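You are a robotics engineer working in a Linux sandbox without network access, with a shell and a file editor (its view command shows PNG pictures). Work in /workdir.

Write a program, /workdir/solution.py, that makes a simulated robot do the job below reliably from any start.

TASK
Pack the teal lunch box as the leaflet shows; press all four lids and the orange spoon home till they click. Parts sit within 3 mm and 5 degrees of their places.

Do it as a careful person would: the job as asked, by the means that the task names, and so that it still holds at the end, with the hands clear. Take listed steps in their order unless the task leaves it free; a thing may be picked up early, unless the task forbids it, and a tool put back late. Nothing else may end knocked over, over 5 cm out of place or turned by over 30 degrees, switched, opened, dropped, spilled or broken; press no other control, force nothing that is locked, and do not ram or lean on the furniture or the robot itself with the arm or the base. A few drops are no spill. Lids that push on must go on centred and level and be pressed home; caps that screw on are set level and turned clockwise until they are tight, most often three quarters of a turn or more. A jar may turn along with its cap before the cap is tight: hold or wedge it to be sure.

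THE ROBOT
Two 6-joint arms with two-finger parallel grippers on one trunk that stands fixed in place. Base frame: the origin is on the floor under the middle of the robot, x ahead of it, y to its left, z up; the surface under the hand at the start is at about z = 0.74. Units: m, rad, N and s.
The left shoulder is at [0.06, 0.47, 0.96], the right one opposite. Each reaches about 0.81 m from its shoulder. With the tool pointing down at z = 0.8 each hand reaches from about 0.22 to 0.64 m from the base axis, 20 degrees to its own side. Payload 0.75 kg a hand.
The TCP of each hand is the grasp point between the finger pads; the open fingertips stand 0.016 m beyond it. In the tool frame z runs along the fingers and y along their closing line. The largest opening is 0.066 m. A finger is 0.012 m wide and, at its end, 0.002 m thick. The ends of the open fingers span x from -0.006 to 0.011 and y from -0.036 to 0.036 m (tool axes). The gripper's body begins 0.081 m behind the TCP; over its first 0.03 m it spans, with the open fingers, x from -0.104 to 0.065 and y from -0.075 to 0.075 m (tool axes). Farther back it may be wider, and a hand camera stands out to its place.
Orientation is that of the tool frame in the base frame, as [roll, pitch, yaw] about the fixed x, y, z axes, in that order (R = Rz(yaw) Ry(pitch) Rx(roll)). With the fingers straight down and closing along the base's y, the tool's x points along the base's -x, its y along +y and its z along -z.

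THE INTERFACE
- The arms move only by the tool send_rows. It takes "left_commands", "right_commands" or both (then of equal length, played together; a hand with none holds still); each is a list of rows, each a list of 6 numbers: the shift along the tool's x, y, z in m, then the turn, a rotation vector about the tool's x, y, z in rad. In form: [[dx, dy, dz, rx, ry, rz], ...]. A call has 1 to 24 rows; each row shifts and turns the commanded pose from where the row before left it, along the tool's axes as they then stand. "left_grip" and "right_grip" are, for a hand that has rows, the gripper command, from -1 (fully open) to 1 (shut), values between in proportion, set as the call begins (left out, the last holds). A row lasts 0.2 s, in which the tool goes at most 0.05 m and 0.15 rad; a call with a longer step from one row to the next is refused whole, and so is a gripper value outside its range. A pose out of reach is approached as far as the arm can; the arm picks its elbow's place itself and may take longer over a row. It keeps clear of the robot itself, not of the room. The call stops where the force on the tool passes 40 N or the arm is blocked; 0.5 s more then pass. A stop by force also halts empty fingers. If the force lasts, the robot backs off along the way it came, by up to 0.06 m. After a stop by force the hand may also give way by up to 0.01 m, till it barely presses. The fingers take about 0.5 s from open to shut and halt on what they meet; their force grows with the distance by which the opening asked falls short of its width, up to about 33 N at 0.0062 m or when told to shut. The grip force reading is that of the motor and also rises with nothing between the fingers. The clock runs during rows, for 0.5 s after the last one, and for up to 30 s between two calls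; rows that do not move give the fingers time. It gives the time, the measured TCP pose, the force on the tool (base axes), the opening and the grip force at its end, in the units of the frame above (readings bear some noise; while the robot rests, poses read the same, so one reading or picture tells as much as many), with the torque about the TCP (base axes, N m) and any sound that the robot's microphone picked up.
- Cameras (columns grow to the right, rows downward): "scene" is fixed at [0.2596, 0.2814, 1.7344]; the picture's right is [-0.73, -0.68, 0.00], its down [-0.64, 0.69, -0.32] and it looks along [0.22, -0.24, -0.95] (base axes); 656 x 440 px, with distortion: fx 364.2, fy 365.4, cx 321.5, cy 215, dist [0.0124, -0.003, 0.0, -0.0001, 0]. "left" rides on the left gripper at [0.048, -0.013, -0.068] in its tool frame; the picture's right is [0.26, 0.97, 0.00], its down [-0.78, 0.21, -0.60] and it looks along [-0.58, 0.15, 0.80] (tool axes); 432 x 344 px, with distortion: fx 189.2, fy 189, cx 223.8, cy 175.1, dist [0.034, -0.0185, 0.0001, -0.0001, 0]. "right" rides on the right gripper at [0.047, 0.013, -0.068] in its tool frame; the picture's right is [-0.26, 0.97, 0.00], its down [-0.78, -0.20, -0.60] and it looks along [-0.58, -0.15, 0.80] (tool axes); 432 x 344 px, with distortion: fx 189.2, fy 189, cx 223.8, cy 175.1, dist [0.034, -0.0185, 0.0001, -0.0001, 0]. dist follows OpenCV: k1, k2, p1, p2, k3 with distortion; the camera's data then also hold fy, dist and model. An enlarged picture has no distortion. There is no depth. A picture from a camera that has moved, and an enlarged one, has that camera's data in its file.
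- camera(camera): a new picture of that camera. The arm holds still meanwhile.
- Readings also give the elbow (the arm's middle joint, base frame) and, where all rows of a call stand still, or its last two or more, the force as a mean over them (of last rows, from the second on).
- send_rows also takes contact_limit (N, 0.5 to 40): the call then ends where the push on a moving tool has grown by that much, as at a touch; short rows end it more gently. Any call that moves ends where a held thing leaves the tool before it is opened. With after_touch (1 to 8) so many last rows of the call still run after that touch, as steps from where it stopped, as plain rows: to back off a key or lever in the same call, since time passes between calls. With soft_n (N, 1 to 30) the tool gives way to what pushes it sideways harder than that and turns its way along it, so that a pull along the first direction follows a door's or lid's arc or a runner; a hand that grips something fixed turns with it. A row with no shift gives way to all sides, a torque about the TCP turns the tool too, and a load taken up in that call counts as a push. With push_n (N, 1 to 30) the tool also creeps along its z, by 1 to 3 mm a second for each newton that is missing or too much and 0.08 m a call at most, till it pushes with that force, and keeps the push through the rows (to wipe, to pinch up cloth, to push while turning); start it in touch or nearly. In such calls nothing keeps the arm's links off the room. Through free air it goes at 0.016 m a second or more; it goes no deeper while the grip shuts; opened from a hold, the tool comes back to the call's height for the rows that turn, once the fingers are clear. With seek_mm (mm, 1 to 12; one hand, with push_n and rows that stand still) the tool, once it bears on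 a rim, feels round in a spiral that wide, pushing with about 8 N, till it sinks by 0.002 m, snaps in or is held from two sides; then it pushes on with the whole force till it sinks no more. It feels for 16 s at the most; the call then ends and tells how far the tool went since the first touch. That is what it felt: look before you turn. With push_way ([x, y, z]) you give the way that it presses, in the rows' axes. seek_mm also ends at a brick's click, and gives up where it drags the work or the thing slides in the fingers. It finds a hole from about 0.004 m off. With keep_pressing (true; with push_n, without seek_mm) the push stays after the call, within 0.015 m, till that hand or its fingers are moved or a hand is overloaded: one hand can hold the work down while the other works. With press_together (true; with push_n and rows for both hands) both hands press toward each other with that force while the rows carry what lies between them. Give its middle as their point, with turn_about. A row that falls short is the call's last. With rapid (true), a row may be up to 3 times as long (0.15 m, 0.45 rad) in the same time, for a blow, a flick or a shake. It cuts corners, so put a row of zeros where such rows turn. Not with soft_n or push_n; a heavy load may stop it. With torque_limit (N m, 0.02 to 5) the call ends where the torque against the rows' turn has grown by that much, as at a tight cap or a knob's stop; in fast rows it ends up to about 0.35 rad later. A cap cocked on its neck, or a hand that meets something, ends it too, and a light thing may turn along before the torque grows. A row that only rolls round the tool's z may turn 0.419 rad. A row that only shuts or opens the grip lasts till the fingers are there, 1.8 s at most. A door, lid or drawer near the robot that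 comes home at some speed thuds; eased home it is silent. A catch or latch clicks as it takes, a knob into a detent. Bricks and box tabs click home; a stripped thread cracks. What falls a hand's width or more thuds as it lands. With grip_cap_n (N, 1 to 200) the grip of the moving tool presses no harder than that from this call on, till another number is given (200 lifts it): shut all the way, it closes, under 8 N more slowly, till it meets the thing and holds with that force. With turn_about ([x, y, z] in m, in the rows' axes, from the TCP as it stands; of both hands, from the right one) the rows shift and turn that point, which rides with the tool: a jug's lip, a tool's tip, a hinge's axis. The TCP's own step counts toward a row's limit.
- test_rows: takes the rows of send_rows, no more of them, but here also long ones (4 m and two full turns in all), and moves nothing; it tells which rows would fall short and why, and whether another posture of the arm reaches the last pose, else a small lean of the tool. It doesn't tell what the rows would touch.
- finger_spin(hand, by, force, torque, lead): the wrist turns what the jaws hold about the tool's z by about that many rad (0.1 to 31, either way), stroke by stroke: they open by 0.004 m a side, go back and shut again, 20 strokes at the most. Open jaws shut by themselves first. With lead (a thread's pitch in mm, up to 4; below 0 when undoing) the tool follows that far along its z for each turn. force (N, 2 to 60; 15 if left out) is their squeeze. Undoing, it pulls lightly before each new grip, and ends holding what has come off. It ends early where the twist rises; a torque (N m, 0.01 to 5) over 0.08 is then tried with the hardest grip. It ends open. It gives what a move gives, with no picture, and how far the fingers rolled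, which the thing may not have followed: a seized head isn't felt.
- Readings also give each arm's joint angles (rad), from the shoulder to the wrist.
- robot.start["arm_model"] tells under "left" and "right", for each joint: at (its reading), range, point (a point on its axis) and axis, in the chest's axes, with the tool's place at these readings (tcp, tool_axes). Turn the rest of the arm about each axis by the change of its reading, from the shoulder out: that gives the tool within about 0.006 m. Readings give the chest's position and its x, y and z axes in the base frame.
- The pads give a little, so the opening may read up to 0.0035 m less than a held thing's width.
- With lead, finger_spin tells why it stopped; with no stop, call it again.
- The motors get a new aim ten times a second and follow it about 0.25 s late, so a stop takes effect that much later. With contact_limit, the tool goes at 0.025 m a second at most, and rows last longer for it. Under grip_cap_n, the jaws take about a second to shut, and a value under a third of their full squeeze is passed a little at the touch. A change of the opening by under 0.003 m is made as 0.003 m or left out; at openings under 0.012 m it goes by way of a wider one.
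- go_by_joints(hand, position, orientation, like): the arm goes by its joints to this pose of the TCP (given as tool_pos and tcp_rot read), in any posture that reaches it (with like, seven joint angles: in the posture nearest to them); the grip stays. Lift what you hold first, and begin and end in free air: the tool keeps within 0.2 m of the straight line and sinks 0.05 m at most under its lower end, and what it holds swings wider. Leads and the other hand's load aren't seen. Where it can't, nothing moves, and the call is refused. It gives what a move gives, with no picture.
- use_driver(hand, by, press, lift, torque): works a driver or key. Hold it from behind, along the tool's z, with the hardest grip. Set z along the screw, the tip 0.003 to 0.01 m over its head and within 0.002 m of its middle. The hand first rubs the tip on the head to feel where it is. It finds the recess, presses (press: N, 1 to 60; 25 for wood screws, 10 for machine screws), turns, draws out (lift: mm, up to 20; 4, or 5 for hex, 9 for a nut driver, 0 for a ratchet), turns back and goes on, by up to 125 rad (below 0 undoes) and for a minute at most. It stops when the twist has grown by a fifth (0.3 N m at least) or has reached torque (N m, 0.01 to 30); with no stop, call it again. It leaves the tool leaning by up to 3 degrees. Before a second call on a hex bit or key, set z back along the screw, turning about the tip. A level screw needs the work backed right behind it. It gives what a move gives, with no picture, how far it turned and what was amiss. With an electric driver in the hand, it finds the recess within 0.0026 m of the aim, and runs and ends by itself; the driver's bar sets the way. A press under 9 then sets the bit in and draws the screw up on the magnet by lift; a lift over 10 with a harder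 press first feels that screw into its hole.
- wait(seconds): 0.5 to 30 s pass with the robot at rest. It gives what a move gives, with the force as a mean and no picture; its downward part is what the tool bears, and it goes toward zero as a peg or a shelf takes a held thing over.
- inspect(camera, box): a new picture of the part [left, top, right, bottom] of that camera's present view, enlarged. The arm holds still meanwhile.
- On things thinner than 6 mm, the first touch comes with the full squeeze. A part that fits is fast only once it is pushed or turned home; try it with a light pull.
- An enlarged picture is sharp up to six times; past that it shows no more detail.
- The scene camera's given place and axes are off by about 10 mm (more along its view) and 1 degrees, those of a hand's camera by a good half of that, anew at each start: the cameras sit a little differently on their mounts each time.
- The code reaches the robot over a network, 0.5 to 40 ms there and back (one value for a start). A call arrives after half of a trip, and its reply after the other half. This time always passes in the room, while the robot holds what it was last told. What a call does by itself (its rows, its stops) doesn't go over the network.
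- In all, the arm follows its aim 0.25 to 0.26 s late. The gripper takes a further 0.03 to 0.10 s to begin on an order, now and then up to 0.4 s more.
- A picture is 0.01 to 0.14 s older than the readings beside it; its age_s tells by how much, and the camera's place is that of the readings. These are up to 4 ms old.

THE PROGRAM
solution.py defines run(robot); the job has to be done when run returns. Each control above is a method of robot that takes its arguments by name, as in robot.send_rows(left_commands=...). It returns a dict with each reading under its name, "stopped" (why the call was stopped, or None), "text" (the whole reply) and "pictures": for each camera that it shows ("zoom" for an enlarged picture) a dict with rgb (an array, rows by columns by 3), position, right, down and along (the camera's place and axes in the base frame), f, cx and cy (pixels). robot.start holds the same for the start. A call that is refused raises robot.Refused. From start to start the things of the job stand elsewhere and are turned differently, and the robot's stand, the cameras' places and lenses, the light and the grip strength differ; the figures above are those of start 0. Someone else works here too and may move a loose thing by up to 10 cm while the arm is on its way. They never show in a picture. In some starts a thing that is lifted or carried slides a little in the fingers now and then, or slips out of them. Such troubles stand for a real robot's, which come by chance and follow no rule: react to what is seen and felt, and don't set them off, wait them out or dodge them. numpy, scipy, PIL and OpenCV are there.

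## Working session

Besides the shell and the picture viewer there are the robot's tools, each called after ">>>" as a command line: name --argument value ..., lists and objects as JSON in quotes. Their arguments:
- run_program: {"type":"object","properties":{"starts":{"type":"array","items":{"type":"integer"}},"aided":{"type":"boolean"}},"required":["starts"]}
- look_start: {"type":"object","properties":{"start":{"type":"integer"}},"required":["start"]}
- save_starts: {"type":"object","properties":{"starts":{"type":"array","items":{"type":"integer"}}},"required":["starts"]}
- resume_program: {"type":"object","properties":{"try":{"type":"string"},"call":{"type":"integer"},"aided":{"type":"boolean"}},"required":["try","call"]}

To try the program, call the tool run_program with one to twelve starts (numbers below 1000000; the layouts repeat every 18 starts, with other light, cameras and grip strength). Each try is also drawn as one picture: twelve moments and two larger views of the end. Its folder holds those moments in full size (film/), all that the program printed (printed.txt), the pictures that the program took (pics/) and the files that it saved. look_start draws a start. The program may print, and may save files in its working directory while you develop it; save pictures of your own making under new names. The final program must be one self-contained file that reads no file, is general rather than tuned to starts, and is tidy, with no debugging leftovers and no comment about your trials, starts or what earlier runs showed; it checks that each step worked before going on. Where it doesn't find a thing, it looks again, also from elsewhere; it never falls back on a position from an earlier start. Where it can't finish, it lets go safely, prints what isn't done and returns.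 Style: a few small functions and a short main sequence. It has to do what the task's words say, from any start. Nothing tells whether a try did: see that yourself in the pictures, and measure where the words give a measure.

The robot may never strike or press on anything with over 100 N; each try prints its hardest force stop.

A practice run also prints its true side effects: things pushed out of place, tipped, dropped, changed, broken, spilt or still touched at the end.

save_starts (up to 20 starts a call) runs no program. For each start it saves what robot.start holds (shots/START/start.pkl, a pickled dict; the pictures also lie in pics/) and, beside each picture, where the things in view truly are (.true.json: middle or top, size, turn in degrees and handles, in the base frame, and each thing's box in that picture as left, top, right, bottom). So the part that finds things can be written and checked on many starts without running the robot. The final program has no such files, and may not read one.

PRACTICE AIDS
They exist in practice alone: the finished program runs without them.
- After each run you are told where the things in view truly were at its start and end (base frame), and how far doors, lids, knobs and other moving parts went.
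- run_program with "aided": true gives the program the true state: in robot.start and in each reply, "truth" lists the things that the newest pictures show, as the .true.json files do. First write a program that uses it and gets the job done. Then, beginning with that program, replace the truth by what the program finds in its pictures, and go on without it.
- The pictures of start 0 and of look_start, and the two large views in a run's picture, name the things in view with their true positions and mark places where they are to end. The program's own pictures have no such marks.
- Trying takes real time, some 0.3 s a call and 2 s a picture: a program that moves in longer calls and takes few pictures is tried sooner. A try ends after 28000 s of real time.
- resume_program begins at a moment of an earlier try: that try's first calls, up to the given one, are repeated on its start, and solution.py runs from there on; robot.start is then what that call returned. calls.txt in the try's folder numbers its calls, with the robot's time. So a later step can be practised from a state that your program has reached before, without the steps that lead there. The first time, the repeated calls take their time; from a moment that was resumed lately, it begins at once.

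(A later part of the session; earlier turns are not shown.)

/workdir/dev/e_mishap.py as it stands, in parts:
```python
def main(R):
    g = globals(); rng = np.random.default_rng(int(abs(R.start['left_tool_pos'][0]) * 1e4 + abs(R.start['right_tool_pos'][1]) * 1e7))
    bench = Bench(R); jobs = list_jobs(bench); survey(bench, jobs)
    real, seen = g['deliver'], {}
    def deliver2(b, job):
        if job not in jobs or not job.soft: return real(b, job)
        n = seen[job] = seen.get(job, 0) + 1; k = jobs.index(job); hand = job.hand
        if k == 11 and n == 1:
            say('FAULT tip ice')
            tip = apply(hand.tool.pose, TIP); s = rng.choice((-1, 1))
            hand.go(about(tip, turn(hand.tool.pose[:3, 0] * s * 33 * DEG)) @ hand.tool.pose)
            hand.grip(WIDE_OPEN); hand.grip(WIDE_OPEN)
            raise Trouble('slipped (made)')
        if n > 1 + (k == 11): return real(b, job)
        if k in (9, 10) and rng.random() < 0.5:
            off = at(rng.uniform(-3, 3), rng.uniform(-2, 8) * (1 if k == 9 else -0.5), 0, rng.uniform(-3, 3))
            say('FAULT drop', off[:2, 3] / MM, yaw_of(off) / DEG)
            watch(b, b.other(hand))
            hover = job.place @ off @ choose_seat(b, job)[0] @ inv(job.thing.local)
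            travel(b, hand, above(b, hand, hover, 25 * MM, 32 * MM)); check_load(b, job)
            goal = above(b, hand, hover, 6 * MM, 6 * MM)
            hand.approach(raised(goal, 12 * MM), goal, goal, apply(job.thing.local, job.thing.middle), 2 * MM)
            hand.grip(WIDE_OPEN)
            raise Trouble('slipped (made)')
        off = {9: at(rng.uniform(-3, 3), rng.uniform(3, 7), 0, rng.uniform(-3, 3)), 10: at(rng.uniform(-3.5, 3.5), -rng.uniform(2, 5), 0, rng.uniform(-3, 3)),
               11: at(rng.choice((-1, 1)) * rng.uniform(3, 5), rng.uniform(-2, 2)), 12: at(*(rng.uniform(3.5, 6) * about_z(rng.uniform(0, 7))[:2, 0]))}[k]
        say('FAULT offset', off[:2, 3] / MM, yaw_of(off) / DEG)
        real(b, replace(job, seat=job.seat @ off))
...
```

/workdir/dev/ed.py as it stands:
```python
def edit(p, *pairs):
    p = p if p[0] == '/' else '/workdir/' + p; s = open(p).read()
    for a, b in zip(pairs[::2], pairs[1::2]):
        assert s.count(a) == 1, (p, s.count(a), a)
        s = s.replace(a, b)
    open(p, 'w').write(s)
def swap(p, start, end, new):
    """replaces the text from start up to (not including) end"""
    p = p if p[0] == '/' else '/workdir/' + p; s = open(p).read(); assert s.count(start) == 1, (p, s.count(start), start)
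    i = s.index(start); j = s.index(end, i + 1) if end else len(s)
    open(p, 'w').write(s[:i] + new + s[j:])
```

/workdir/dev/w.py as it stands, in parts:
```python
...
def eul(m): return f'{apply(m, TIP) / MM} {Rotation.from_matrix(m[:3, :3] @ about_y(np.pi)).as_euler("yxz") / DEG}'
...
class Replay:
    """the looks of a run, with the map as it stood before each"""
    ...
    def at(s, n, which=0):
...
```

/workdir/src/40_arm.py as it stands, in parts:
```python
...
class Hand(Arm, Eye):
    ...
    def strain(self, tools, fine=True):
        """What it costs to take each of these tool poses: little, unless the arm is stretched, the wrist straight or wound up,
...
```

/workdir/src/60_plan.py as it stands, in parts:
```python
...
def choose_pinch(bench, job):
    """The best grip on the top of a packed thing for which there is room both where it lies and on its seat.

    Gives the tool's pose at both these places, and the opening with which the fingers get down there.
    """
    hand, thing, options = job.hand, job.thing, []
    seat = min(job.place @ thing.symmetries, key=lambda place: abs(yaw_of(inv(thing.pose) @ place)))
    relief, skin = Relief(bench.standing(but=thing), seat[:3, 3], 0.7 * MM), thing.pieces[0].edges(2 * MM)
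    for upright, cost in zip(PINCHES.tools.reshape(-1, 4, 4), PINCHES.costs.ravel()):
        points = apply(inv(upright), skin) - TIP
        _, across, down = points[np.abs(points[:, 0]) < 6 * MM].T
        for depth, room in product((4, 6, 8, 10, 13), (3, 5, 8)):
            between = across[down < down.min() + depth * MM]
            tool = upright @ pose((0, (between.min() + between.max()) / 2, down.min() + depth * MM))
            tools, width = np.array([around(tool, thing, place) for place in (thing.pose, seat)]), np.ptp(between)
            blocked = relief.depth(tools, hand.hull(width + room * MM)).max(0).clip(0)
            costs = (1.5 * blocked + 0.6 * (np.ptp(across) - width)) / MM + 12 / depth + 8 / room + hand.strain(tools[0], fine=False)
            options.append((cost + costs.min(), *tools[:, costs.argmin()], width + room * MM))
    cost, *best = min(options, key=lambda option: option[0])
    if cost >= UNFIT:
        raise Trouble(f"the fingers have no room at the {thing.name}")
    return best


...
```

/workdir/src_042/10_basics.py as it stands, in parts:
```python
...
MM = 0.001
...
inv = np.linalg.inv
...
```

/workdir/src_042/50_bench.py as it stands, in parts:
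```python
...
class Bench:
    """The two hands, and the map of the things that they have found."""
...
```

```bash
cd /workdir && ./p <<'EOF'
from ed import *
edit('src/60_plan.py', "product((4, 6, 8, 10, 13), (3, 5, 8))", "product((3, 4, 6, 8, 10, 13), (2, 3, 5, 8))")
edit('src/60_plan.py', """            costs = (1.5 * blocked + 0.6 * (np.ptp(across) - width)) / MM + 12 / depth + 8 / room + hand.strain(tools[0], fine=False)
            options.append((cost + costs.min(), *tools[:, costs.argmin()], width + room * MM))""",
"""            costs = (1.5 * blocked + 0.6 * (np.ptp(across) - width)) / MM + hand.strain(tools[0], fine=False)
            options.append((cost + 12 / depth + 8 / room + costs.min(), *tools[:, costs.argmin()], width + room * MM))""")
EOF
./p <<'EOF'
from w import *
R = Replay('040_start150')
n = [x[0] for x in R.S if x[1] == 'lunch box lid'][0]
b, jobs, P, f, l = R.at(n, -1)
for k, offs in ((11, [at(0,4), at(0,-4), at(4,0), at(3,3,0,2)]), (12, [at(4,0), at(0,4), at(-3,-3)]), (9, [at(0,5), at(4,3)]), (10, [at(0,-4), at(4,0)])):
    j = jobs[k]
    later = [x.thing for x in jobs[k+1:]]
    for t in later: t.found = False
    for off in offs:
        j.thing.local = j.seat @ off
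        t0 = time.time()
        try:
            r = choose_pinch(b, j)
            print(j.thing.name, off[:2,3]/MM, eul(inv(b.box.pose) @ r[0]), round(r[2]/MM,1), round(time.time()-t0,1))
        except Trouble as e: print(j.thing.name, e)
    j.thing.local = j.seat
    for t in later: t.found = True
print(jobs[11].thing.points.max(0), jobs[1].thing.points.max(0))
EOF
awk 'length > 132 {print FILENAME": "FNR}' src/*.py
```

```text
Traceback (most recent call last):
  File "/tmp/a23000.py", line 3, in <module>
    R = Replay('040_start150')
  File "/workdir/dev/w.py", line 30, in __init__
    s.L = pickle.load(open(f'/workdir/runs/{run}/log.pkl', 'rb')); s.S = pickle.load(open(f'/workdir/runs/{run}/states.pkl', 'rb'))
                      ~~~~^^^^^^^^^^^^^^^^^^^^^^^^^^^^^^^^^^^^^^
FileNotFoundError: [Errno 2] No such file or directory: '/workdir/runs/040_start150/log.pkl'
```

```bash
cd /workdir && ls runs/042_start150 | head -5; ls runs/*/states.pkl | tail -30; ./p <<'EOF'
from w import *
R = Replay('042_start150')
n = R.S[-1][0]
b, jobs, P, f, l = R.at(n, -1)
for j in jobs[:13]:
    j.thing.local, j.thing.parent, j.thing.found = j.seat, j.host, True
for k, offs in ((11, [at(0,4), at(0,-4), at(4,0), at(3,3,0,2)]), (12, [at(4,0), at(0,4), at(-3,-3)]), (9, [at(0,5), at(4,3)]), (10, [at(0,-4), at(4,0)])):
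    j = jobs[k]
    later = [x.thing for x in jobs[k+1:13]]
    for t in later: t.found = False
    for off in offs:
        j.thing.local = j.seat @ off
        t0 = time.time()
        try:
            r = choose_pinch(b, j)
            print(j.thing.name, off[:2,3]/MM, eul(inv(b.box.pose) @ r[0]), round(r[2]/MM,1), round(time.time()-t0,1))
        except Trouble as e: print(j.thing.name, e)
    j.thing.local = j.seat
    for t in later: t.found = True
print(jobs[11].thing.points.max(0)/MM, jobs[1].thing.points.max(0)/MM)
EOF
```

```text
calls.txt
film
film.png
log.pkl
log.txt
runs/039_start142/states.pkl
runs/039_start143/states.pkl
runs/039_start144/states.pkl
runs/039_start145/states.pkl
runs/039_start146/states.pkl
runs/039_start147/states.pkl
runs/041_start148/states.pkl
runs/041_start149/states.pkl
runs/041_start150/states.pkl
runs/041_start151/states.pkl
runs/041_start152/states.pkl
runs/041_start153/states.pkl
runs/041_start154/states.pkl
runs/041_start155/states.pkl
runs/041_start156/states.pkl
runs/041_start157/states.pkl
runs/041_start158/states.pkl
runs/041_start159/states.pkl
runs/042_start148/states.pkl
runs/042_start149/states.pkl
runs/042_start150/states.pkl
runs/042_start151/states.pkl
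runs/042_start152/states.pkl
runs/042_start153/states.pkl
runs/042_start154/states.pkl
runs/042_start155/states.pkl
runs/042_start156/states.pkl
runs/042_start157/states.pkl
runs/042_start158/states.pkl
runs/042_start159/states.pkl
blue ice pack [0. 4.] [ 18.  -32.5  46.3] [-0.  0. 90.] 28.0 0.2
blue ice pack [ 0. -4.] [ 26.   -35.11  47.59] [-12.   0.  90.] 27.3 0.1
blue ice pack [4. 0.] [ 22.   -31.11  47.59] [-12.   0.  90.] 22.3 0.1
blue ice pack [3. 3.] [ 19.  -29.5  46.3] [-0.  0. 92.] 28.0 0.1
mandarin [4. 0.] [ 80.36 -32.5   29.82] [-12.   0.  -0.] 56.2 0.9
mandarin [0. 4.] [ 76.36 -28.5   29.82] [-12.   0.  -0.] 53.2 0.9
mandarin [-3. -3.] [ 74.09 -36.01  31.85] [-24.   0. -15.] 54.7 0.9
foil burrito [0. 5.] [-53.2  -48.01  28.48] [ -0. -21.   0.] 40.1 0.2
foil burrito [4. 3.] [-49.2  -50.01  28.48] [ -0. -21.   0.] 40.1 0.2
foil burrito [ 0. -4.] [-53.2  -16.12  34.68] [-0.  7. -0.] 34.4 0.2
foil burrito [4. 0.] [-49.2  -12.15  31.08] [-0. 14. -0.] 35.9 0.2
[36. 10. 45.] [43.   1.5 46. ]
```

```bash
cd /workdir && ./p <<'EOF'
from ed import *
edit('dev/e_mishap.py', "if k == 11 and n == 1:", "if k == 99 and n == 1:")
edit('dev/e_mishap.py', "if n > 1 + (k == 11): return", "if n > 1: return")
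edit('dev/e_mishap.py', "    bench = Bench(R); jobs", "    R.limit = 950; bench = Bench(R); jobs")
EOF
tail -12 dev/rec.py; ./mk dev/e_mishap.py
```

```text
real_run = globals().get('run')
def main(R):
    g = globals(); pk = g['pack']
    def pk2(b, job, rest): R.tag = job.thing.name; return pk(b, job, rest)
    g['pack'] = pk2
    real_run(R)
def run(robot):
    global TAP
    TAP = Tap(robot); spy()
    try: main(TAP)
    except Exception: say(traceback.format_exc())
    finally: TAP.save(); pickle.dump(STATES, open('states.pkl', 'wb')); say('cpu', time.process_time())
```

>>> run_program --starts '[148,149,150,151,152,153,154,155,156,157,158,159]' --aided true

```text
start 148: the program ran to its end; ended at 884 s after 555 calls; force stops 0; side effects: none; picture: runs/043_start148/film.png
truly, at the start (base frame, m): teal lunch box middle [0.501, 0.148, 0.769], turned -34.0 degrees; long divider middle [0.498, -0.137, 0.767], turned -89.0 degrees; short divider middle [0.553, -0.076, 0.767], turned -89.0 degrees; short divider middle [0.556, -0.196, 0.767], turned -89.0 degrees; green guacamole pot middle [0.587, 0.34, 0.764], turned -4.0 degrees; red salsa pot middle [0.588, 0.488, 0.764], turned 21.0 degrees; yellow queso pot middle [0.57, 0.41, 0.764], turned 0.0 degrees; foil burrito middle [0.4, 0.455, 0.762], turned -90.0 degrees; foil burrito middle [0.325, 0.455, 0.762], turned -90.0 degrees; blue ice pack middle [0.315, 0.342, 0.766], turned 0.0 degrees; mandarin middle [0.402, 0.342, 0.762], turned 0.0 degrees; green pot lid middle [0.486, 0.41, 0.749], turned 0.0 degrees; red pot lid middle [0.486, 0.334, 0.749], turned 0.0 degrees; yellow pot lid middle [0.486, 0.486, 0.749], turned 0.0 degrees; lunch box lid middle [0.335, -0.141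, 0.757], turned -89.0 degrees; orange spoon middle [0.454, -0.139, 0.749], turned -89.0 degrees
truly, at the end (base frame, m): teal lunch box middle [0.376, 0.133, 0.769], turned -52.0 degrees; long divider middle [0.384, 0.139, 0.767], turned -52.0 degrees; short divider middle [0.373, 0.083, 0.767], turned -143.0 degrees; short divider middle [0.354, 0.108, 0.767], turned -143.0 degrees; green guacamole pot middle [0.587, 0.34, 0.764], turned -4.0 degrees; red salsa pot middle [0.588, 0.488, 0.764], turned 21.0 degrees; yellow queso pot middle [0.57, 0.41, 0.764], turned 0.0 degrees; foil burrito middle [0.332, 0.168, 0.762], turned -51.0 degrees; foil burrito middle [0.3, 0.141, 0.762], turned -53.0 degrees; blue ice pack middle [0.363, 0.095, 0.766], turned 37.0 degrees; mandarin middle [0.395, 0.053, 0.762], turned -37.0 degrees; green pot lid middle [0.486, 0.41, 0.749], turned 0.0 degrees; red pot lid middle [0.486, 0.334, 0.749], turned 0.0 degrees; yellow pot lid middle [0.486, 0.486, 0.749], turned 0.0 degrees; lunch box lid middle [0.337, -0.144, 0.757], turned -89.0 degrees; orange spoon middle [0.456, -0.141, 0.749], turned -88.0 degrees

start 149: the program ran to its end; ended at 711 s after 453 calls; force stops 0; side effects: none; picture: runs/043_start149/film.png
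truly, at the start (base frame, m): teal lunch box middle [0.522, 0.01, 0.769], turned -91.0 degrees; long divider middle [0.56, -0.289, 0.767], turned -86.0 degrees; short divider middle [0.613, -0.225, 0.767], turned -86.0 degrees; short divider middle [0.62, -0.345, 0.767], turned -86.0 degrees; green guacamole pot middle [0.62, 0.184, 0.764], turned 0.0 degrees; red salsa pot middle [0.62, 0.336, 0.764], turned 0.0 degrees; yellow queso pot middle [0.62, 0.26, 0.764], turned 0.0 degrees; foil burrito middle [0.45, 0.305, 0.762], turned -90.0 degrees; foil burrito middle [0.388, 0.301, 0.762], turned -74.0 degrees; blue ice pack middle [0.384, 0.194, 0.766], turned 118.0 degrees; mandarin middle [0.452, 0.192, 0.762], turned 0.0 degrees; green pot lid middle [0.536, 0.26, 0.749], turned 0.0 degrees; red pot lid middle [0.536, 0.184, 0.749], turned 0.0 degrees; yellow pot lid middle [0.536, 0.336, 0.749], turned 0.0 degrees; lunch box lid middle [0.397, -0.299, 0.757], turned -86.0 degrees; orange spoon middle [0.516, -0.292, 0.749], turned -86.0 degrees
truly, at the end (base frame, m): teal lunch box middle [0.375, 0.009, 0.769], turned -91.0 degrees; long divider middle [0.385, 0.009, 0.767], turned -91.0 degrees; short divider middle [0.342, -0.028, 0.767], turned 179.0 degrees; short divider middle [0.343, 0.003, 0.767], turned 179.0 degrees; green guacamole pot middle [0.62, 0.184, 0.764], turned 0.0 degrees; red salsa pot middle [0.62, 0.336, 0.764], turned 0.0 degrees; yellow queso pot middle [0.62, 0.26, 0.764], turned 0.0 degrees; foil burrito middle [0.361, 0.062, 0.762], turned -92.0 degrees; foil burrito middle [0.321, 0.063, 0.762], turned -93.0 degrees; blue ice pack middle [0.339, -0.014, 0.766], turned 178.0 degrees; mandarin middle [0.34, -0.065, 0.762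], turned -18.0 degrees; green pot lid middle [0.536, 0.26, 0.749], turned 0.0 degrees; red pot lid middle [0.536, 0.184, 0.749], turned 0.0 degrees; yellow pot lid middle [0.536, 0.336, 0.749], turned 0.0 degrees; lunch box lid middle [0.399, -0.299, 0.757], turned -86.0 degrees; orange spoon middle [0.517, -0.292, 0.749], turned -86.0 degrees

start 150: the program ran to its end; ended at 955 s after 565 calls; force stops 0; side effects: none; picture: runs/043_start150/film.png
truly, at the start (base frame, m): teal lunch box middle [0.475, -0.005, 0.769], turned -90.0 degrees; long divider middle [0.52, -0.29, 0.767], turned -94.0 degrees; short divider middle [0.581, -0.234, 0.767], turned -94.0 degrees; short divider middle [0.573, -0.354, 0.767], turned -94.0 degrees; green guacamole pot middle [0.587, 0.172, 0.764], turned -136.0 degrees; red salsa pot middle [0.57, 0.336, 0.764], turned 0.0 degrees; yellow queso pot middle [0.57, 0.26, 0.764], turned 0.0 degrees; foil burrito middle [0.4, 0.305, 0.762], turned -90.0 degrees; foil burrito middle [0.302, 0.302, 0.762], turned -114.0 degrees; blue ice pack middle [0.315, 0.192, 0.766], turned 0.0 degrees; mandarin middle [0.402, 0.192, 0.762], turned 0.0 degrees; green pot lid middle [0.486, 0.26, 0.749], turned 0.0 degrees; red pot lid middle [0.486, 0.184, 0.749], turned 0.0 degrees; yellow pot lid middle [0.486, 0.336, 0.749], turned 0.0 degrees; lunch box lid middle [0.358, -0.278, 0.757], turned -94.0 degrees; orange spoon middle [0.476, -0.287, 0.749], turned -94.0 degrees
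truly, at the end (base frame, m): teal lunch box middle [0.347, 0.004, 0.769], turned -91.0 degrees; long divider middle [0.358, 0.004, 0.767], turned -91.0 degrees; short divider middle [0.314, -0.033, 0.767], turned 179.0 degrees; short divider middle [0.315, -0.001, 0.767], turned 179.0 degrees; green guacamole pot middle [0.587, 0.172, 0.764], turned -136.0 degrees; red salsa pot middle [0.57, 0.336, 0.764], turned 0.0 degrees; yellow queso pot middle [0.57, 0.26, 0.764], turned 0.0 degrees; foil burrito middle [0.336, 0.055, 0.762], turned -90.0 degrees; foil burrito middle [0.29, 0.056, 0.762], turned -91.0 degrees; blue ice pack middle [0.312, -0.016, 0.766], turned -1.0 degrees; mandarin middle [0.403, 0.194, 0.762], turned -121.0 degrees; green pot lid middle [0.486, 0.26, 0.749], turned 0.0 degrees; red pot lid middle [0.486, 0.184, 0.749], turned 0.0 degrees; yellow pot lid middle [0.486, 0.336, 0.749], turned 0.0 degrees; lunch box lid middle [0.357, -0.278, 0.757], turned -94.0 degrees; orange spoon middle [0.476, -0.287, 0.749], turned -94.0 degrees

start 151: the program ran to its end; ended at 952 s after 569 calls; force stops 0; side effects: none; picture: runs/043_start151/film.png
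truly, at the start (base frame, m): teal lunch box middle [0.47, -0.015, 0.769], turned 19.0 degrees; long divider middle [0.524, -0.283, 0.767], turned -87.0 degrees; short divider middle [0.578, -0.221, 0.767], turned -87.0 degrees; short divider middle [0.583, -0.341, 0.767], turned -87.0 degrees; green guacamole pot middle [0.573, 0.176, 0.764], turned 5.0 degrees; red salsa pot middle [0.561, 0.328, 0.764], turned 5.0 degrees; yellow queso pot middle [0.567, 0.252, 0.764], turned 5.0 degrees; foil burrito middle [0.394, 0.283, 0.762], turned -85.0 degrees; foil burrito middle [0.319, 0.277, 0.762], turned -85.0 degrees; blue ice pack middle [0.308, 0.171, 0.766], turned -32.0 degrees; mandarin middle [0.405, 0.171, 0.762], turned 5.0 degrees; green pot lid middle [0.484, 0.245, 0.749], turned 5.0 degrees; red pot lid middle [0.49, 0.169, 0.749], turned 5.0 degrees; yellow pot lid middle [0.478, 0.321, 0.749], turned 5.0 degrees; lunch box lid middle [0.361, -0.291, 0.757], turned -87.0 degrees; orange spoon middle [0.48, -0.286, 0.749], turned -87.0 degrees
truly, at the end (base frame, m): teal lunch box middle [0.346, -0.014, 0.769], turned 96.0 degrees; long divider middle [0.335, -0.016, 0.767], turned 96.0 degrees; short divider middle [0.374, 0.027, 0.767], turned -174.0 degrees; short divider middle [0.377, -0.004, 0.767], turned -173.0 degrees; green guacamole pot middle [0.573, 0.176, 0.764], turned 4.0 degrees; red salsa pot middle [0.561, 0.328, 0.764], turned 4.0 degrees; yellow queso pot middle [0.567, 0.252, 0.764], turned 4.0 degrees; foil burrito middle [0.394, 0.284, 0.762], turned -86.0 degrees; foil burrito middle [0.41, -0.066, 0.762], turned 96.0 degrees; blue ice pack middle [0.307, 0.172, 0.766], turned -32.0 degrees; mandarin middle [0.405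, 0.172, 0.762], turned 4.0 degrees; green pot lid middle [0.483, 0.246, 0.749], turned 4.0 degrees; red pot lid middle [0.489, 0.17, 0.749], turned 4.0 degrees; yellow pot lid middle [0.478, 0.322, 0.749], turned 4.0 degrees; lunch box lid middle [0.362, -0.29, 0.757], turned -88.0 degrees; orange spoon middle [0.481, -0.286, 0.749], turned -88.0 degrees

start 152: the program ran to its end; ended at 845 s after 509 calls; force stops 0; side effects: none; picture: runs/043_start152/film.png
truly, at the start (base frame, m): teal lunch box middle [0.531, 0.094, 0.769], turned -101.0 degrees; long divider middle [0.551, -0.193, 0.767], turned -92.0 degrees; short divider middle [0.61, -0.135, 0.767], turned -92.0 degrees; short divider middle [0.606, -0.255, 0.767], turned -92.0 degrees; green guacamole pot middle [0.629, 0.271, 0.764], turned -72.0 degrees; red salsa pot middle [0.611, 0.432, 0.764], turned 0.0 degrees; yellow queso pot middle [0.611, 0.356, 0.764], turned 0.0 degrees; foil burrito middle [0.439, 0.416, 0.762], turned 98.0 degrees; foil burrito middle [0.352, 0.363, 0.762], turned -135.0 degrees; blue ice pack middle [0.357, 0.287, 0.766], turned 0.0 degrees; mandarin middle [0.444, 0.288, 0.762], turned 0.0 degrees; green pot lid middle [0.527, 0.356, 0.749], turned 0.0 degrees; red pot lid middle [0.528, 0.28, 0.749], turned 0.0 degrees; yellow pot lid middle [0.527, 0.432, 0.749], turned 0.0 degrees; lunch box lid middle [0.388, -0.187, 0.757], turned -92.0 degrees; orange spoon middle [0.507, -0.191, 0.749], turned -92.0 degrees
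truly, at the end (base frame, m): teal lunch box middle [0.378, 0.076, 0.769], turned -85.0 degrees; long divider middle [0.389, 0.076, 0.767], turned -85.0 degrees; short divider middle [0.349, 0.035, 0.767], turned -176.0 degrees; short divider middle [0.346, 0.067, 0.767], turned -176.0 degrees; green guacamole pot middle [0.629, 0.271, 0.764], turned -72.0 degrees; red salsa pot middle [0.611, 0.432, 0.764], turned 0.0 degrees; yellow queso pot middle [0.611, 0.356, 0.764], turned 0.0 degrees; foil burrito middle [0.362, 0.126, 0.762], turned 94.0 degrees; foil burrito middle [0.318, 0.125, 0.762], turned 93.0 degrees; blue ice pack middle [0.347, 0.05, 0.766], turned 4.0 degrees; mandarin middle [0.352, -0.003, 0.762], turned -67.0 degrees; green pot lid middle [0.527, 0.356, 0.749], turned 0.0 degrees; red pot lid middle [0.528, 0.28, 0.749], turned 0.0 degrees; yellow pot lid middle [0.527, 0.432, 0.749], turned 0.0 degrees; lunch box lid middle [0.389, -0.186, 0.757], turned -92.0 degrees; orange spoon middle [0.508, -0.192, 0.749], turned -92.0 degrees

start 153: the program ran to its end; ended at 896 s after 547 calls; force stops 0; side effects: none; picture: runs/043_start153/film.png
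truly, at the start (base frame, m): teal lunch box middle [0.483, 0.003, 0.769], turned -92.0 degrees; long divider middle [0.52, -0.293, 0.767], turned -92.0 degrees; short divider middle [0.579, -0.235, 0.767], turned -92.0 degrees; short divider middle [0.575, -0.355, 0.767], turned -92.0 degrees; green guacamole pot middle [0.576, 0.175, 0.764], turned -1.0 degrees; red salsa pot middle [0.579, 0.327, 0.764], turned -1.0 degrees; yellow queso pot middle [0.578, 0.251, 0.764], turned -1.0 degrees; foil burrito middle [0.409, 0.3, 0.762], turned -91.0 degrees; foil burrito middle [0.316, 0.274, 0.762], turned -126.0 degrees; blue ice pack middle [0.322, 0.188, 0.766], turned -1.0 degrees; mandarin middle [0.409, 0.187, 0.762], turned -1.0 degrees; green pot lid middle [0.494, 0.253, 0.749], turned -1.0 degrees; red pot lid middle [0.492, 0.177, 0.749], turned -1.0 degrees; yellow pot lid middle [0.495, 0.329, 0.749], turned -1.0 degrees; lunch box lid middle [0.357, -0.288, 0.757], turned -92.0 degrees; orange spoon middle [0.476, -0.292, 0.749], turned -92.0 degrees
truly, at the end (base frame, m): teal lunch box middle [0.34, 0.0, 0.769], turned -95.0 degrees; long divider middle [0.35, -0.002, 0.767], turned -95.0 degrees; short divider middle [0.304, -0.036, 0.767], turned 175.0 degrees; short divider middle [0.307, -0.004, 0.767], turned 175.0 degrees; green guacamole pot middle [0.577, 0.175, 0.764], turned -1.0 degrees; red salsa pot middle [0.579, 0.327, 0.764], turned -1.0 degrees; yellow queso pot middle [0.578, 0.251, 0.764], turned -1.0 degrees; foil burrito middle [0.334, 0.051, 0.762], turned -95.0 degrees; foil burrito middle [0.286, 0.056, 0.762], turned -94.0 degrees; blue ice pack middle [0.304, -0.021, 0.766], turned -5.0 degrees; mandarin middle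 [0.3, -0.072, 0.762], turned -74.0 degrees; green pot lid middle [0.494, 0.253, 0.749], turned -1.0 degrees; red pot lid middle [0.493, 0.177, 0.749], turned -1.0 degrees; yellow pot lid middle [0.495, 0.329, 0.749], turned -1.0 degrees; lunch box lid middle [0.357, -0.288, 0.757], turned -92.0 degrees; orange spoon middle [0.476, -0.292, 0.749], turned -92.0 degrees

start 154: the program ran to its end; ended at 950 s after 577 calls; force stops 0; side effects: none; picture: runs/043_start154/film.png
truly, at the start (base frame, m): teal lunch box middle [0.506, -0.013, 0.769], turned 177.0 degrees; long divider middle [0.507, -0.282, 0.767], turned -94.0 degrees; short divider middle [0.568, -0.225, 0.767], turned -94.0 degrees; short divider middle [0.561, -0.345, 0.767], turned -94.0 degrees; green guacamole pot middle [0.57, 0.176, 0.764], turned 5.0 degrees; red salsa pot middle [0.558, 0.327, 0.764], turned 5.0 degrees; yellow queso pot middle [0.564, 0.251, 0.764], turned 5.0 degrees; foil burrito middle [0.391, 0.283, 0.762], turned -85.0 degrees; foil burrito middle [0.316, 0.277, 0.762], turned -85.0 degrees; blue ice pack middle [0.303, 0.174, 0.766], turned -43.0 degrees; mandarin middle [0.402, 0.17, 0.762], turned 5.0 degrees; green pot lid middle [0.48, 0.245, 0.749], turned 5.0 degrees; red pot lid middle [0.486, 0.169, 0.749], turned 5.0 degrees; yellow pot lid middle [0.474, 0.32, 0.749], turned 5.0 degrees; lunch box lid middle [0.345, -0.272, 0.757], turned -94.0 degrees; orange spoon middle [0.463, -0.279, 0.749], turned -94.0 degrees
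truly, at the end (base frame, m): teal lunch box middle [0.374, -0.016, 0.769], turned -178.0 degrees; long divider middle [0.374, -0.027, 0.767], turned -178.0 degrees; short divider middle [0.335, 0.015, 0.767], turned -88.0 degrees; short divider middle [0.366, 0.017, 0.767], turned -88.0 degrees; green guacamole pot middle [0.57, 0.176, 0.764], turned 5.0 degrees; red salsa pot middle [0.558, 0.327, 0.764], turned 5.0 degrees; yellow queso pot middle [0.564, 0.251, 0.764], turned 5.0 degrees; foil burrito middle [0.426, -0.002, 0.762], turned -178.0 degrees; foil burrito middle [0.425, 0.043, 0.762], turned -179.0 degrees; blue ice pack middle [0.351, 0.013, 0.766], turned -88.0 degrees; mandarin middle [0.402, 0.17, 0.762], turned 5.0 degrees; green pot lid middle [0.48, 0.245, 0.749], turned 5.0 degrees; red pot lid middle [0.486, 0.169, 0.749], turned 5.0 degrees; yellow pot lid middle [0.474, 0.32, 0.749], turned 5.0 degrees; lunch box lid middle [0.344, -0.272, 0.757], turned -94.0 degrees; orange spoon middle [0.463, -0.279, 0.749], turned -94.0 degrees

start 155: the program ran to its end; ended at 950 s after 563 calls; force stops 0; side effects: none; picture: runs/043_start155/film.png
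truly, at the start (base frame, m): teal lunch box middle [0.475, 0.015, 0.769], turned -3.0 degrees; long divider middle [0.504, -0.286, 0.767], turned -92.0 degrees; short divider middle [0.563, -0.228, 0.767], turned -92.0 degrees; short divider middle [0.559, -0.347, 0.767], turned -92.0 degrees; green guacamole pot middle [0.57, 0.184, 0.764], turned 0.0 degrees; red salsa pot middle [0.569, 0.345, 0.764], turned 122.0 degrees; yellow queso pot middle [0.57, 0.26, 0.764], turned 0.0 degrees; foil burrito middle [0.4, 0.305, 0.762], turned -90.0 degrees; foil burrito middle [0.325, 0.305, 0.762], turned -90.0 degrees; blue ice pack middle [0.315, 0.192, 0.766], turned 0.0 degrees; mandarin middle [0.402, 0.192, 0.762], turned 0.0 degrees; green pot lid middle [0.486, 0.26, 0.749], turned 0.0 degrees; red pot lid middle [0.486, 0.184, 0.749], turned 0.0 degrees; yellow pot lid middle [0.486, 0.336, 0.749], turned 0.0 degrees; lunch box lid middle [0.341, -0.28, 0.757], turned -92.0 degrees; orange spoon middle [0.46, -0.284, 0.749], turned -92.0 degrees
truly, at the end (base frame, m): teal lunch box middle [0.384, -0.019, 0.769], turned 86.0 degrees; long divider middle [0.373, -0.018, 0.767], turned 86.0 degrees; short divider middle [0.419, 0.017, 0.767], turned -4.0 degrees; short divider middle [0.417, -0.015, 0.767], turned -4.0 degrees; green guacamole pot middle [0.572, 0.189, 0.764], turned -4.0 degrees; red salsa pot middle [0.583, 0.35, 0.764], turned 117.0 degrees; yellow queso pot middle [0.577, 0.265, 0.764], turned -4.0 degrees; foil burrito middle [0.231, 0.159, 0.758], turned -5.0 degrees; foil burrito middle [0.435, -0.075, 0.762], turned -96.0 degrees; blue ice pack middle [0.318, 0.216, 0.766], turned -4.0 degrees; mandarin middle [0.405, 0.209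, 0.762], turned -4.0 degrees; green pot lid middle [0.494, 0.271, 0.749], turned -4.0 degrees; red pot lid middle [0.488, 0.196, 0.749], turned -4.0 degrees; yellow pot lid middle [0.499, 0.347, 0.749], turned -4.0 degrees; lunch box lid middle [0.341, -0.28, 0.757], turned -92.0 degrees; orange spoon middle [0.46, -0.284, 0.749], turned -92.0 degrees

start 156: the program ran to its end; ended at 950 s after 573 calls; force stops 0; side effects: none; picture: runs/043_start156/film.png
truly, at the start (base frame, m): teal lunch box middle [0.475, 0.045, 0.769], turned -90.0 degrees; long divider middle [0.502, -0.233, 0.767], turned -87.0 degrees; short divider middle [0.555, -0.17, 0.767], turned -87.0 degrees; short divider middle [0.562, -0.29, 0.767], turned -87.0 degrees; green guacamole pot middle [0.576, 0.226, 0.764], turned 0.0 degrees; red salsa pot middle [0.577, 0.378, 0.764], turned 0.0 degrees; yellow queso pot middle [0.576, 0.302, 0.764], turned 0.0 degrees; foil burrito middle [0.425, 0.341, 0.762], turned -83.0 degrees; foil burrito middle [0.312, 0.321, 0.762], turned 120.0 degrees; blue ice pack middle [0.321, 0.236, 0.766], turned 0.0 degrees; mandarin middle [0.408, 0.235, 0.762], turned 0.0 degrees; green pot lid middle [0.492, 0.303, 0.749], turned 0.0 degrees; red pot lid middle [0.492, 0.227, 0.749], turned 0.0 degrees; yellow pot lid middle [0.493, 0.379, 0.749], turned 0.0 degrees; lunch box lid middle [0.339, -0.243, 0.757], turned -87.0 degrees; orange spoon middle [0.458, -0.236, 0.749], turned -87.0 degrees
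truly, at the end (base frame, m): teal lunch box middle [0.318, 0.011, 0.769], turned -91.0 degrees; long divider middle [0.329, 0.011, 0.767], turned -91.0 degrees; short divider middle [0.285, -0.027, 0.767], turned -1.0 degrees; short divider middle [0.286, 0.005, 0.767], turned 180.0 degrees; green guacamole pot middle [0.576, 0.226, 0.764], turned 0.0 degrees; red salsa pot middle [0.577, 0.378, 0.764], turned 0.0 degrees; yellow queso pot middle [0.576, 0.302, 0.764], turned 0.0 degrees; foil burrito middle [0.31, 0.064, 0.762], turned -91.0 degrees; foil burrito middle [0.263, 0.065, 0.762], turned 88.0 degrees; blue ice pack middle [0.289, -0.015, 0.766], turned -1.0 degrees; mandarin middle [0.408, 0.235, 0.762], turned 0.0 degrees; green pot lid middle [0.492, 0.303, 0.749], turned 0.0 degrees; red pot lid middle [0.492, 0.227, 0.749], turned 0.0 degrees; yellow pot lid middle [0.493, 0.379, 0.749], turned 0.0 degrees; lunch box lid middle [0.339, -0.243, 0.757], turned -87.0 degrees; orange spoon middle [0.458, -0.236, 0.749], turned -87.0 degrees

start 157: the program ran to its end; ended at 858 s after 525 calls; force stops 0; side effects: none; picture: runs/043_start157/film.png
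truly, at the start (base frame, m): teal lunch box middle [0.534, 0.087, 0.769], turned -87.0 degrees; long divider middle [0.562, -0.19, 0.767], turned -86.0 degrees; short divider middle [0.615, -0.126, 0.767], turned -86.0 degrees; short divider middle [0.623, -0.246, 0.767], turned -86.0 degrees; green guacamole pot middle [0.636, 0.271, 0.764], turned -2.0 degrees; red salsa pot middle [0.642, 0.422, 0.764], turned -2.0 degrees; yellow queso pot middle [0.639, 0.346, 0.764], turned -2.0 degrees; foil burrito middle [0.471, 0.399, 0.762], turned -92.0 degrees; foil burrito middle [0.396, 0.402, 0.762], turned -92.0 degrees; blue ice pack middle [0.388, 0.309, 0.766], turned -154.0 degrees; mandarin middle [0.469, 0.286, 0.762], turned -2.0 degrees; green pot lid middle [0.555, 0.35, 0.749], turned -2.0 degrees; red pot lid middle [0.552, 0.274, 0.749], turned -2.0 degrees; yellow pot lid middle [0.559, 0.426, 0.749], turned -2.0 degrees; lunch box lid middle [0.4, -0.2, 0.757], turned -86.0 degrees; orange spoon middle [0.518, -0.193, 0.749], turned -86.0 degrees
truly, at the end (base frame, m): teal lunch box middle [0.385, 0.063, 0.769], turned -88.0 degrees; long divider middle [0.396, 0.064, 0.767], turned -88.0 degrees; short divider middle [0.355, 0.024, 0.767], turned -178.0 degrees; short divider middle [0.353, 0.056, 0.767], turned -178.0 degrees; green guacamole pot middle [0.636, 0.271, 0.764], turned -2.0 degrees; red salsa pot middle [0.643, 0.422, 0.764], turned -2.0 degrees; yellow queso pot middle [0.639, 0.346, 0.764], turned -2.0 degrees; foil burrito middle [0.37, 0.114, 0.762], turned -88.0 degrees; foil burrito middle [0.326, 0.114, 0.762], turned -87.0 degrees; blue ice pack middle [0.355, 0.038, 0.766], turned -178.0 degrees; mandarin middle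 [0.356, -0.012, 0.762], turned -78.0 degrees; green pot lid middle [0.555, 0.35, 0.749], turned -2.0 degrees; red pot lid middle [0.552, 0.274, 0.749], turned -2.0 degrees; yellow pot lid middle [0.559, 0.426, 0.749], turned -2.0 degrees; lunch box lid middle [0.398, -0.201, 0.757], turned -86.0 degrees; orange spoon middle [0.517, -0.193, 0.749], turned -86.0 degrees

start 158: the program ran to its end; ended at 952 s after 552 calls; force stops 0; side effects: lunch fruit is still touched; picture: runs/043_start158/film.png
truly, at the start (base frame, m): teal lunch box middle [0.486, -0.003, 0.769], turned 170.0 degrees; long divider middle [0.519, -0.284, 0.767], turned -89.0 degrees; short divider middle [0.574, -0.223, 0.767], turned -89.0 degrees; short divider middle [0.577, -0.343, 0.767], turned -89.0 degrees; green guacamole pot middle [0.565, 0.173, 0.764], turned 3.0 degrees; red salsa pot middle [0.581, 0.336, 0.764], turned 0.0 degrees; yellow queso pot middle [0.581, 0.26, 0.764], turned 0.0 degrees; foil burrito middle [0.411, 0.305, 0.762], turned -90.0 degrees; foil burrito middle [0.336, 0.305, 0.762], turned -90.0 degrees; blue ice pack middle [0.326, 0.192, 0.766], turned 0.0 degrees; mandarin middle [0.413, 0.192, 0.762], turned 0.0 degrees; green pot lid middle [0.497, 0.26, 0.749], turned 0.0 degrees; red pot lid middle [0.497, 0.184, 0.749], turned 0.0 degrees; yellow pot lid middle [0.497, 0.336, 0.749], turned 0.0 degrees; lunch box lid middle [0.356, -0.288, 0.757], turned -89.0 degrees; orange spoon middle [0.475, -0.285, 0.749], turned -89.0 degrees
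truly, at the end (base frame, m): teal lunch box middle [0.37, -0.015, 0.769], turned 180.0 degrees; long divider middle [0.37, -0.026, 0.767], turned 180.0 degrees; short divider middle [0.332, 0.017, 0.767], turned -90.0 degrees; short divider middle [0.364, 0.017, 0.767], turned -90.0 degrees; green guacamole pot middle [0.565, 0.173, 0.764], turned 3.0 degrees; red salsa pot middle [0.581, 0.336, 0.764], turned 0.0 degrees; yellow queso pot middle [0.581, 0.26, 0.764], turned 0.0 degrees; foil burrito middle [0.425, -0.005, 0.762], turned 0.0 degrees; foil burrito middle [0.424, 0.037, 0.762], turned -180.0 degrees; blue ice pack middle [0.348, 0.018, 0.766], turned -91.0 degrees; mandarin middle [0.415, 0.189, 0.785], turned -1.0 degrees; green pot lid middle [0.497, 0.26, 0.749], turned 0.0 degrees; red pot lid middle [0.497, 0.184, 0.749], turned 0.0 degrees; yellow pot lid middle [0.497, 0.336, 0.749], turned 0.0 degrees; lunch box lid middle [0.358, -0.288, 0.757], turned -89.0 degrees; orange spoon middle [0.477, -0.285, 0.749], turned -89.0 degrees

start 159: the program ran to its end; ended at 853 s after 527 calls; force stops 0; side effects: none; picture: runs/043_start159/film.png
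truly, at the start (base frame, m): teal lunch box middle [0.492, -0.014, 0.769], turned 169.0 degrees; long divider middle [0.511, -0.294, 0.767], turned -96.0 degrees; short divider middle [0.574, -0.241, 0.767], turned -96.0 degrees; short divider middle [0.561, -0.36, 0.767], turned -96.0 degrees; green guacamole pot middle [0.562, 0.171, 0.764], turned 2.0 degrees; red salsa pot middle [0.57, 0.329, 0.764], turned 169.0 degrees; yellow queso pot middle [0.56, 0.247, 0.764], turned 2.0 degrees; foil burrito middle [0.381, 0.265, 0.762], turned 146.0 degrees; foil burrito middle [0.279, 0.266, 0.762], turned 85.0 degrees; blue ice pack middle [0.307, 0.17, 0.766], turned 2.0 degrees; mandarin middle [0.394, 0.173, 0.762], turned 2.0 degrees; green pot lid middle [0.476, 0.244, 0.749], turned 2.0 degrees; red pot lid middle [0.479, 0.168, 0.749], turned 2.0 degrees; yellow pot lid middle [0.473, 0.32, 0.749], turned 2.0 degrees; lunch box lid middle [0.349, -0.276, 0.757], turned -96.0 degrees; orange spoon middle [0.467, -0.29, 0.749], turned -96.0 degrees
truly, at the end (base frame, m): teal lunch box middle [0.383, 0.007, 0.769], turned 172.0 degrees; long divider middle [0.382, -0.003, 0.767], turned 172.0 degrees; short divider middle [0.35, 0.045, 0.767], turned -98.0 degrees; short divider middle [0.382, 0.04, 0.767], turned -98.0 degrees; green guacamole pot middle [0.562, 0.171, 0.764], turned 2.0 degrees; red salsa pot middle [0.57, 0.329, 0.764], turned 169.0 degrees; yellow queso pot middle [0.56, 0.247, 0.764], turned 2.0 degrees; foil burrito middle [0.437, 0.014, 0.762], turned 170.0 degrees; foil burrito middle [0.444, 0.057, 0.762], turned -8.0 degrees; blue ice pack middle [0.366, 0.042, 0.766], turned -98.0 degrees; mandarin middle [0.314, 0.05,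 0.762], turned 28.0 degrees; green pot lid middle [0.476, 0.244, 0.749], turned 2.0 degrees; red pot lid middle [0.479, 0.168, 0.749], turned 2.0 degrees; yellow pot lid middle [0.473, 0.32, 0.749], turned 2.0 degrees; lunch box lid middle [0.35, -0.277, 0.757], turned -96.0 degrees; orange spoon middle [0.468, -0.29, 0.749], turned -96.0 degrees
```

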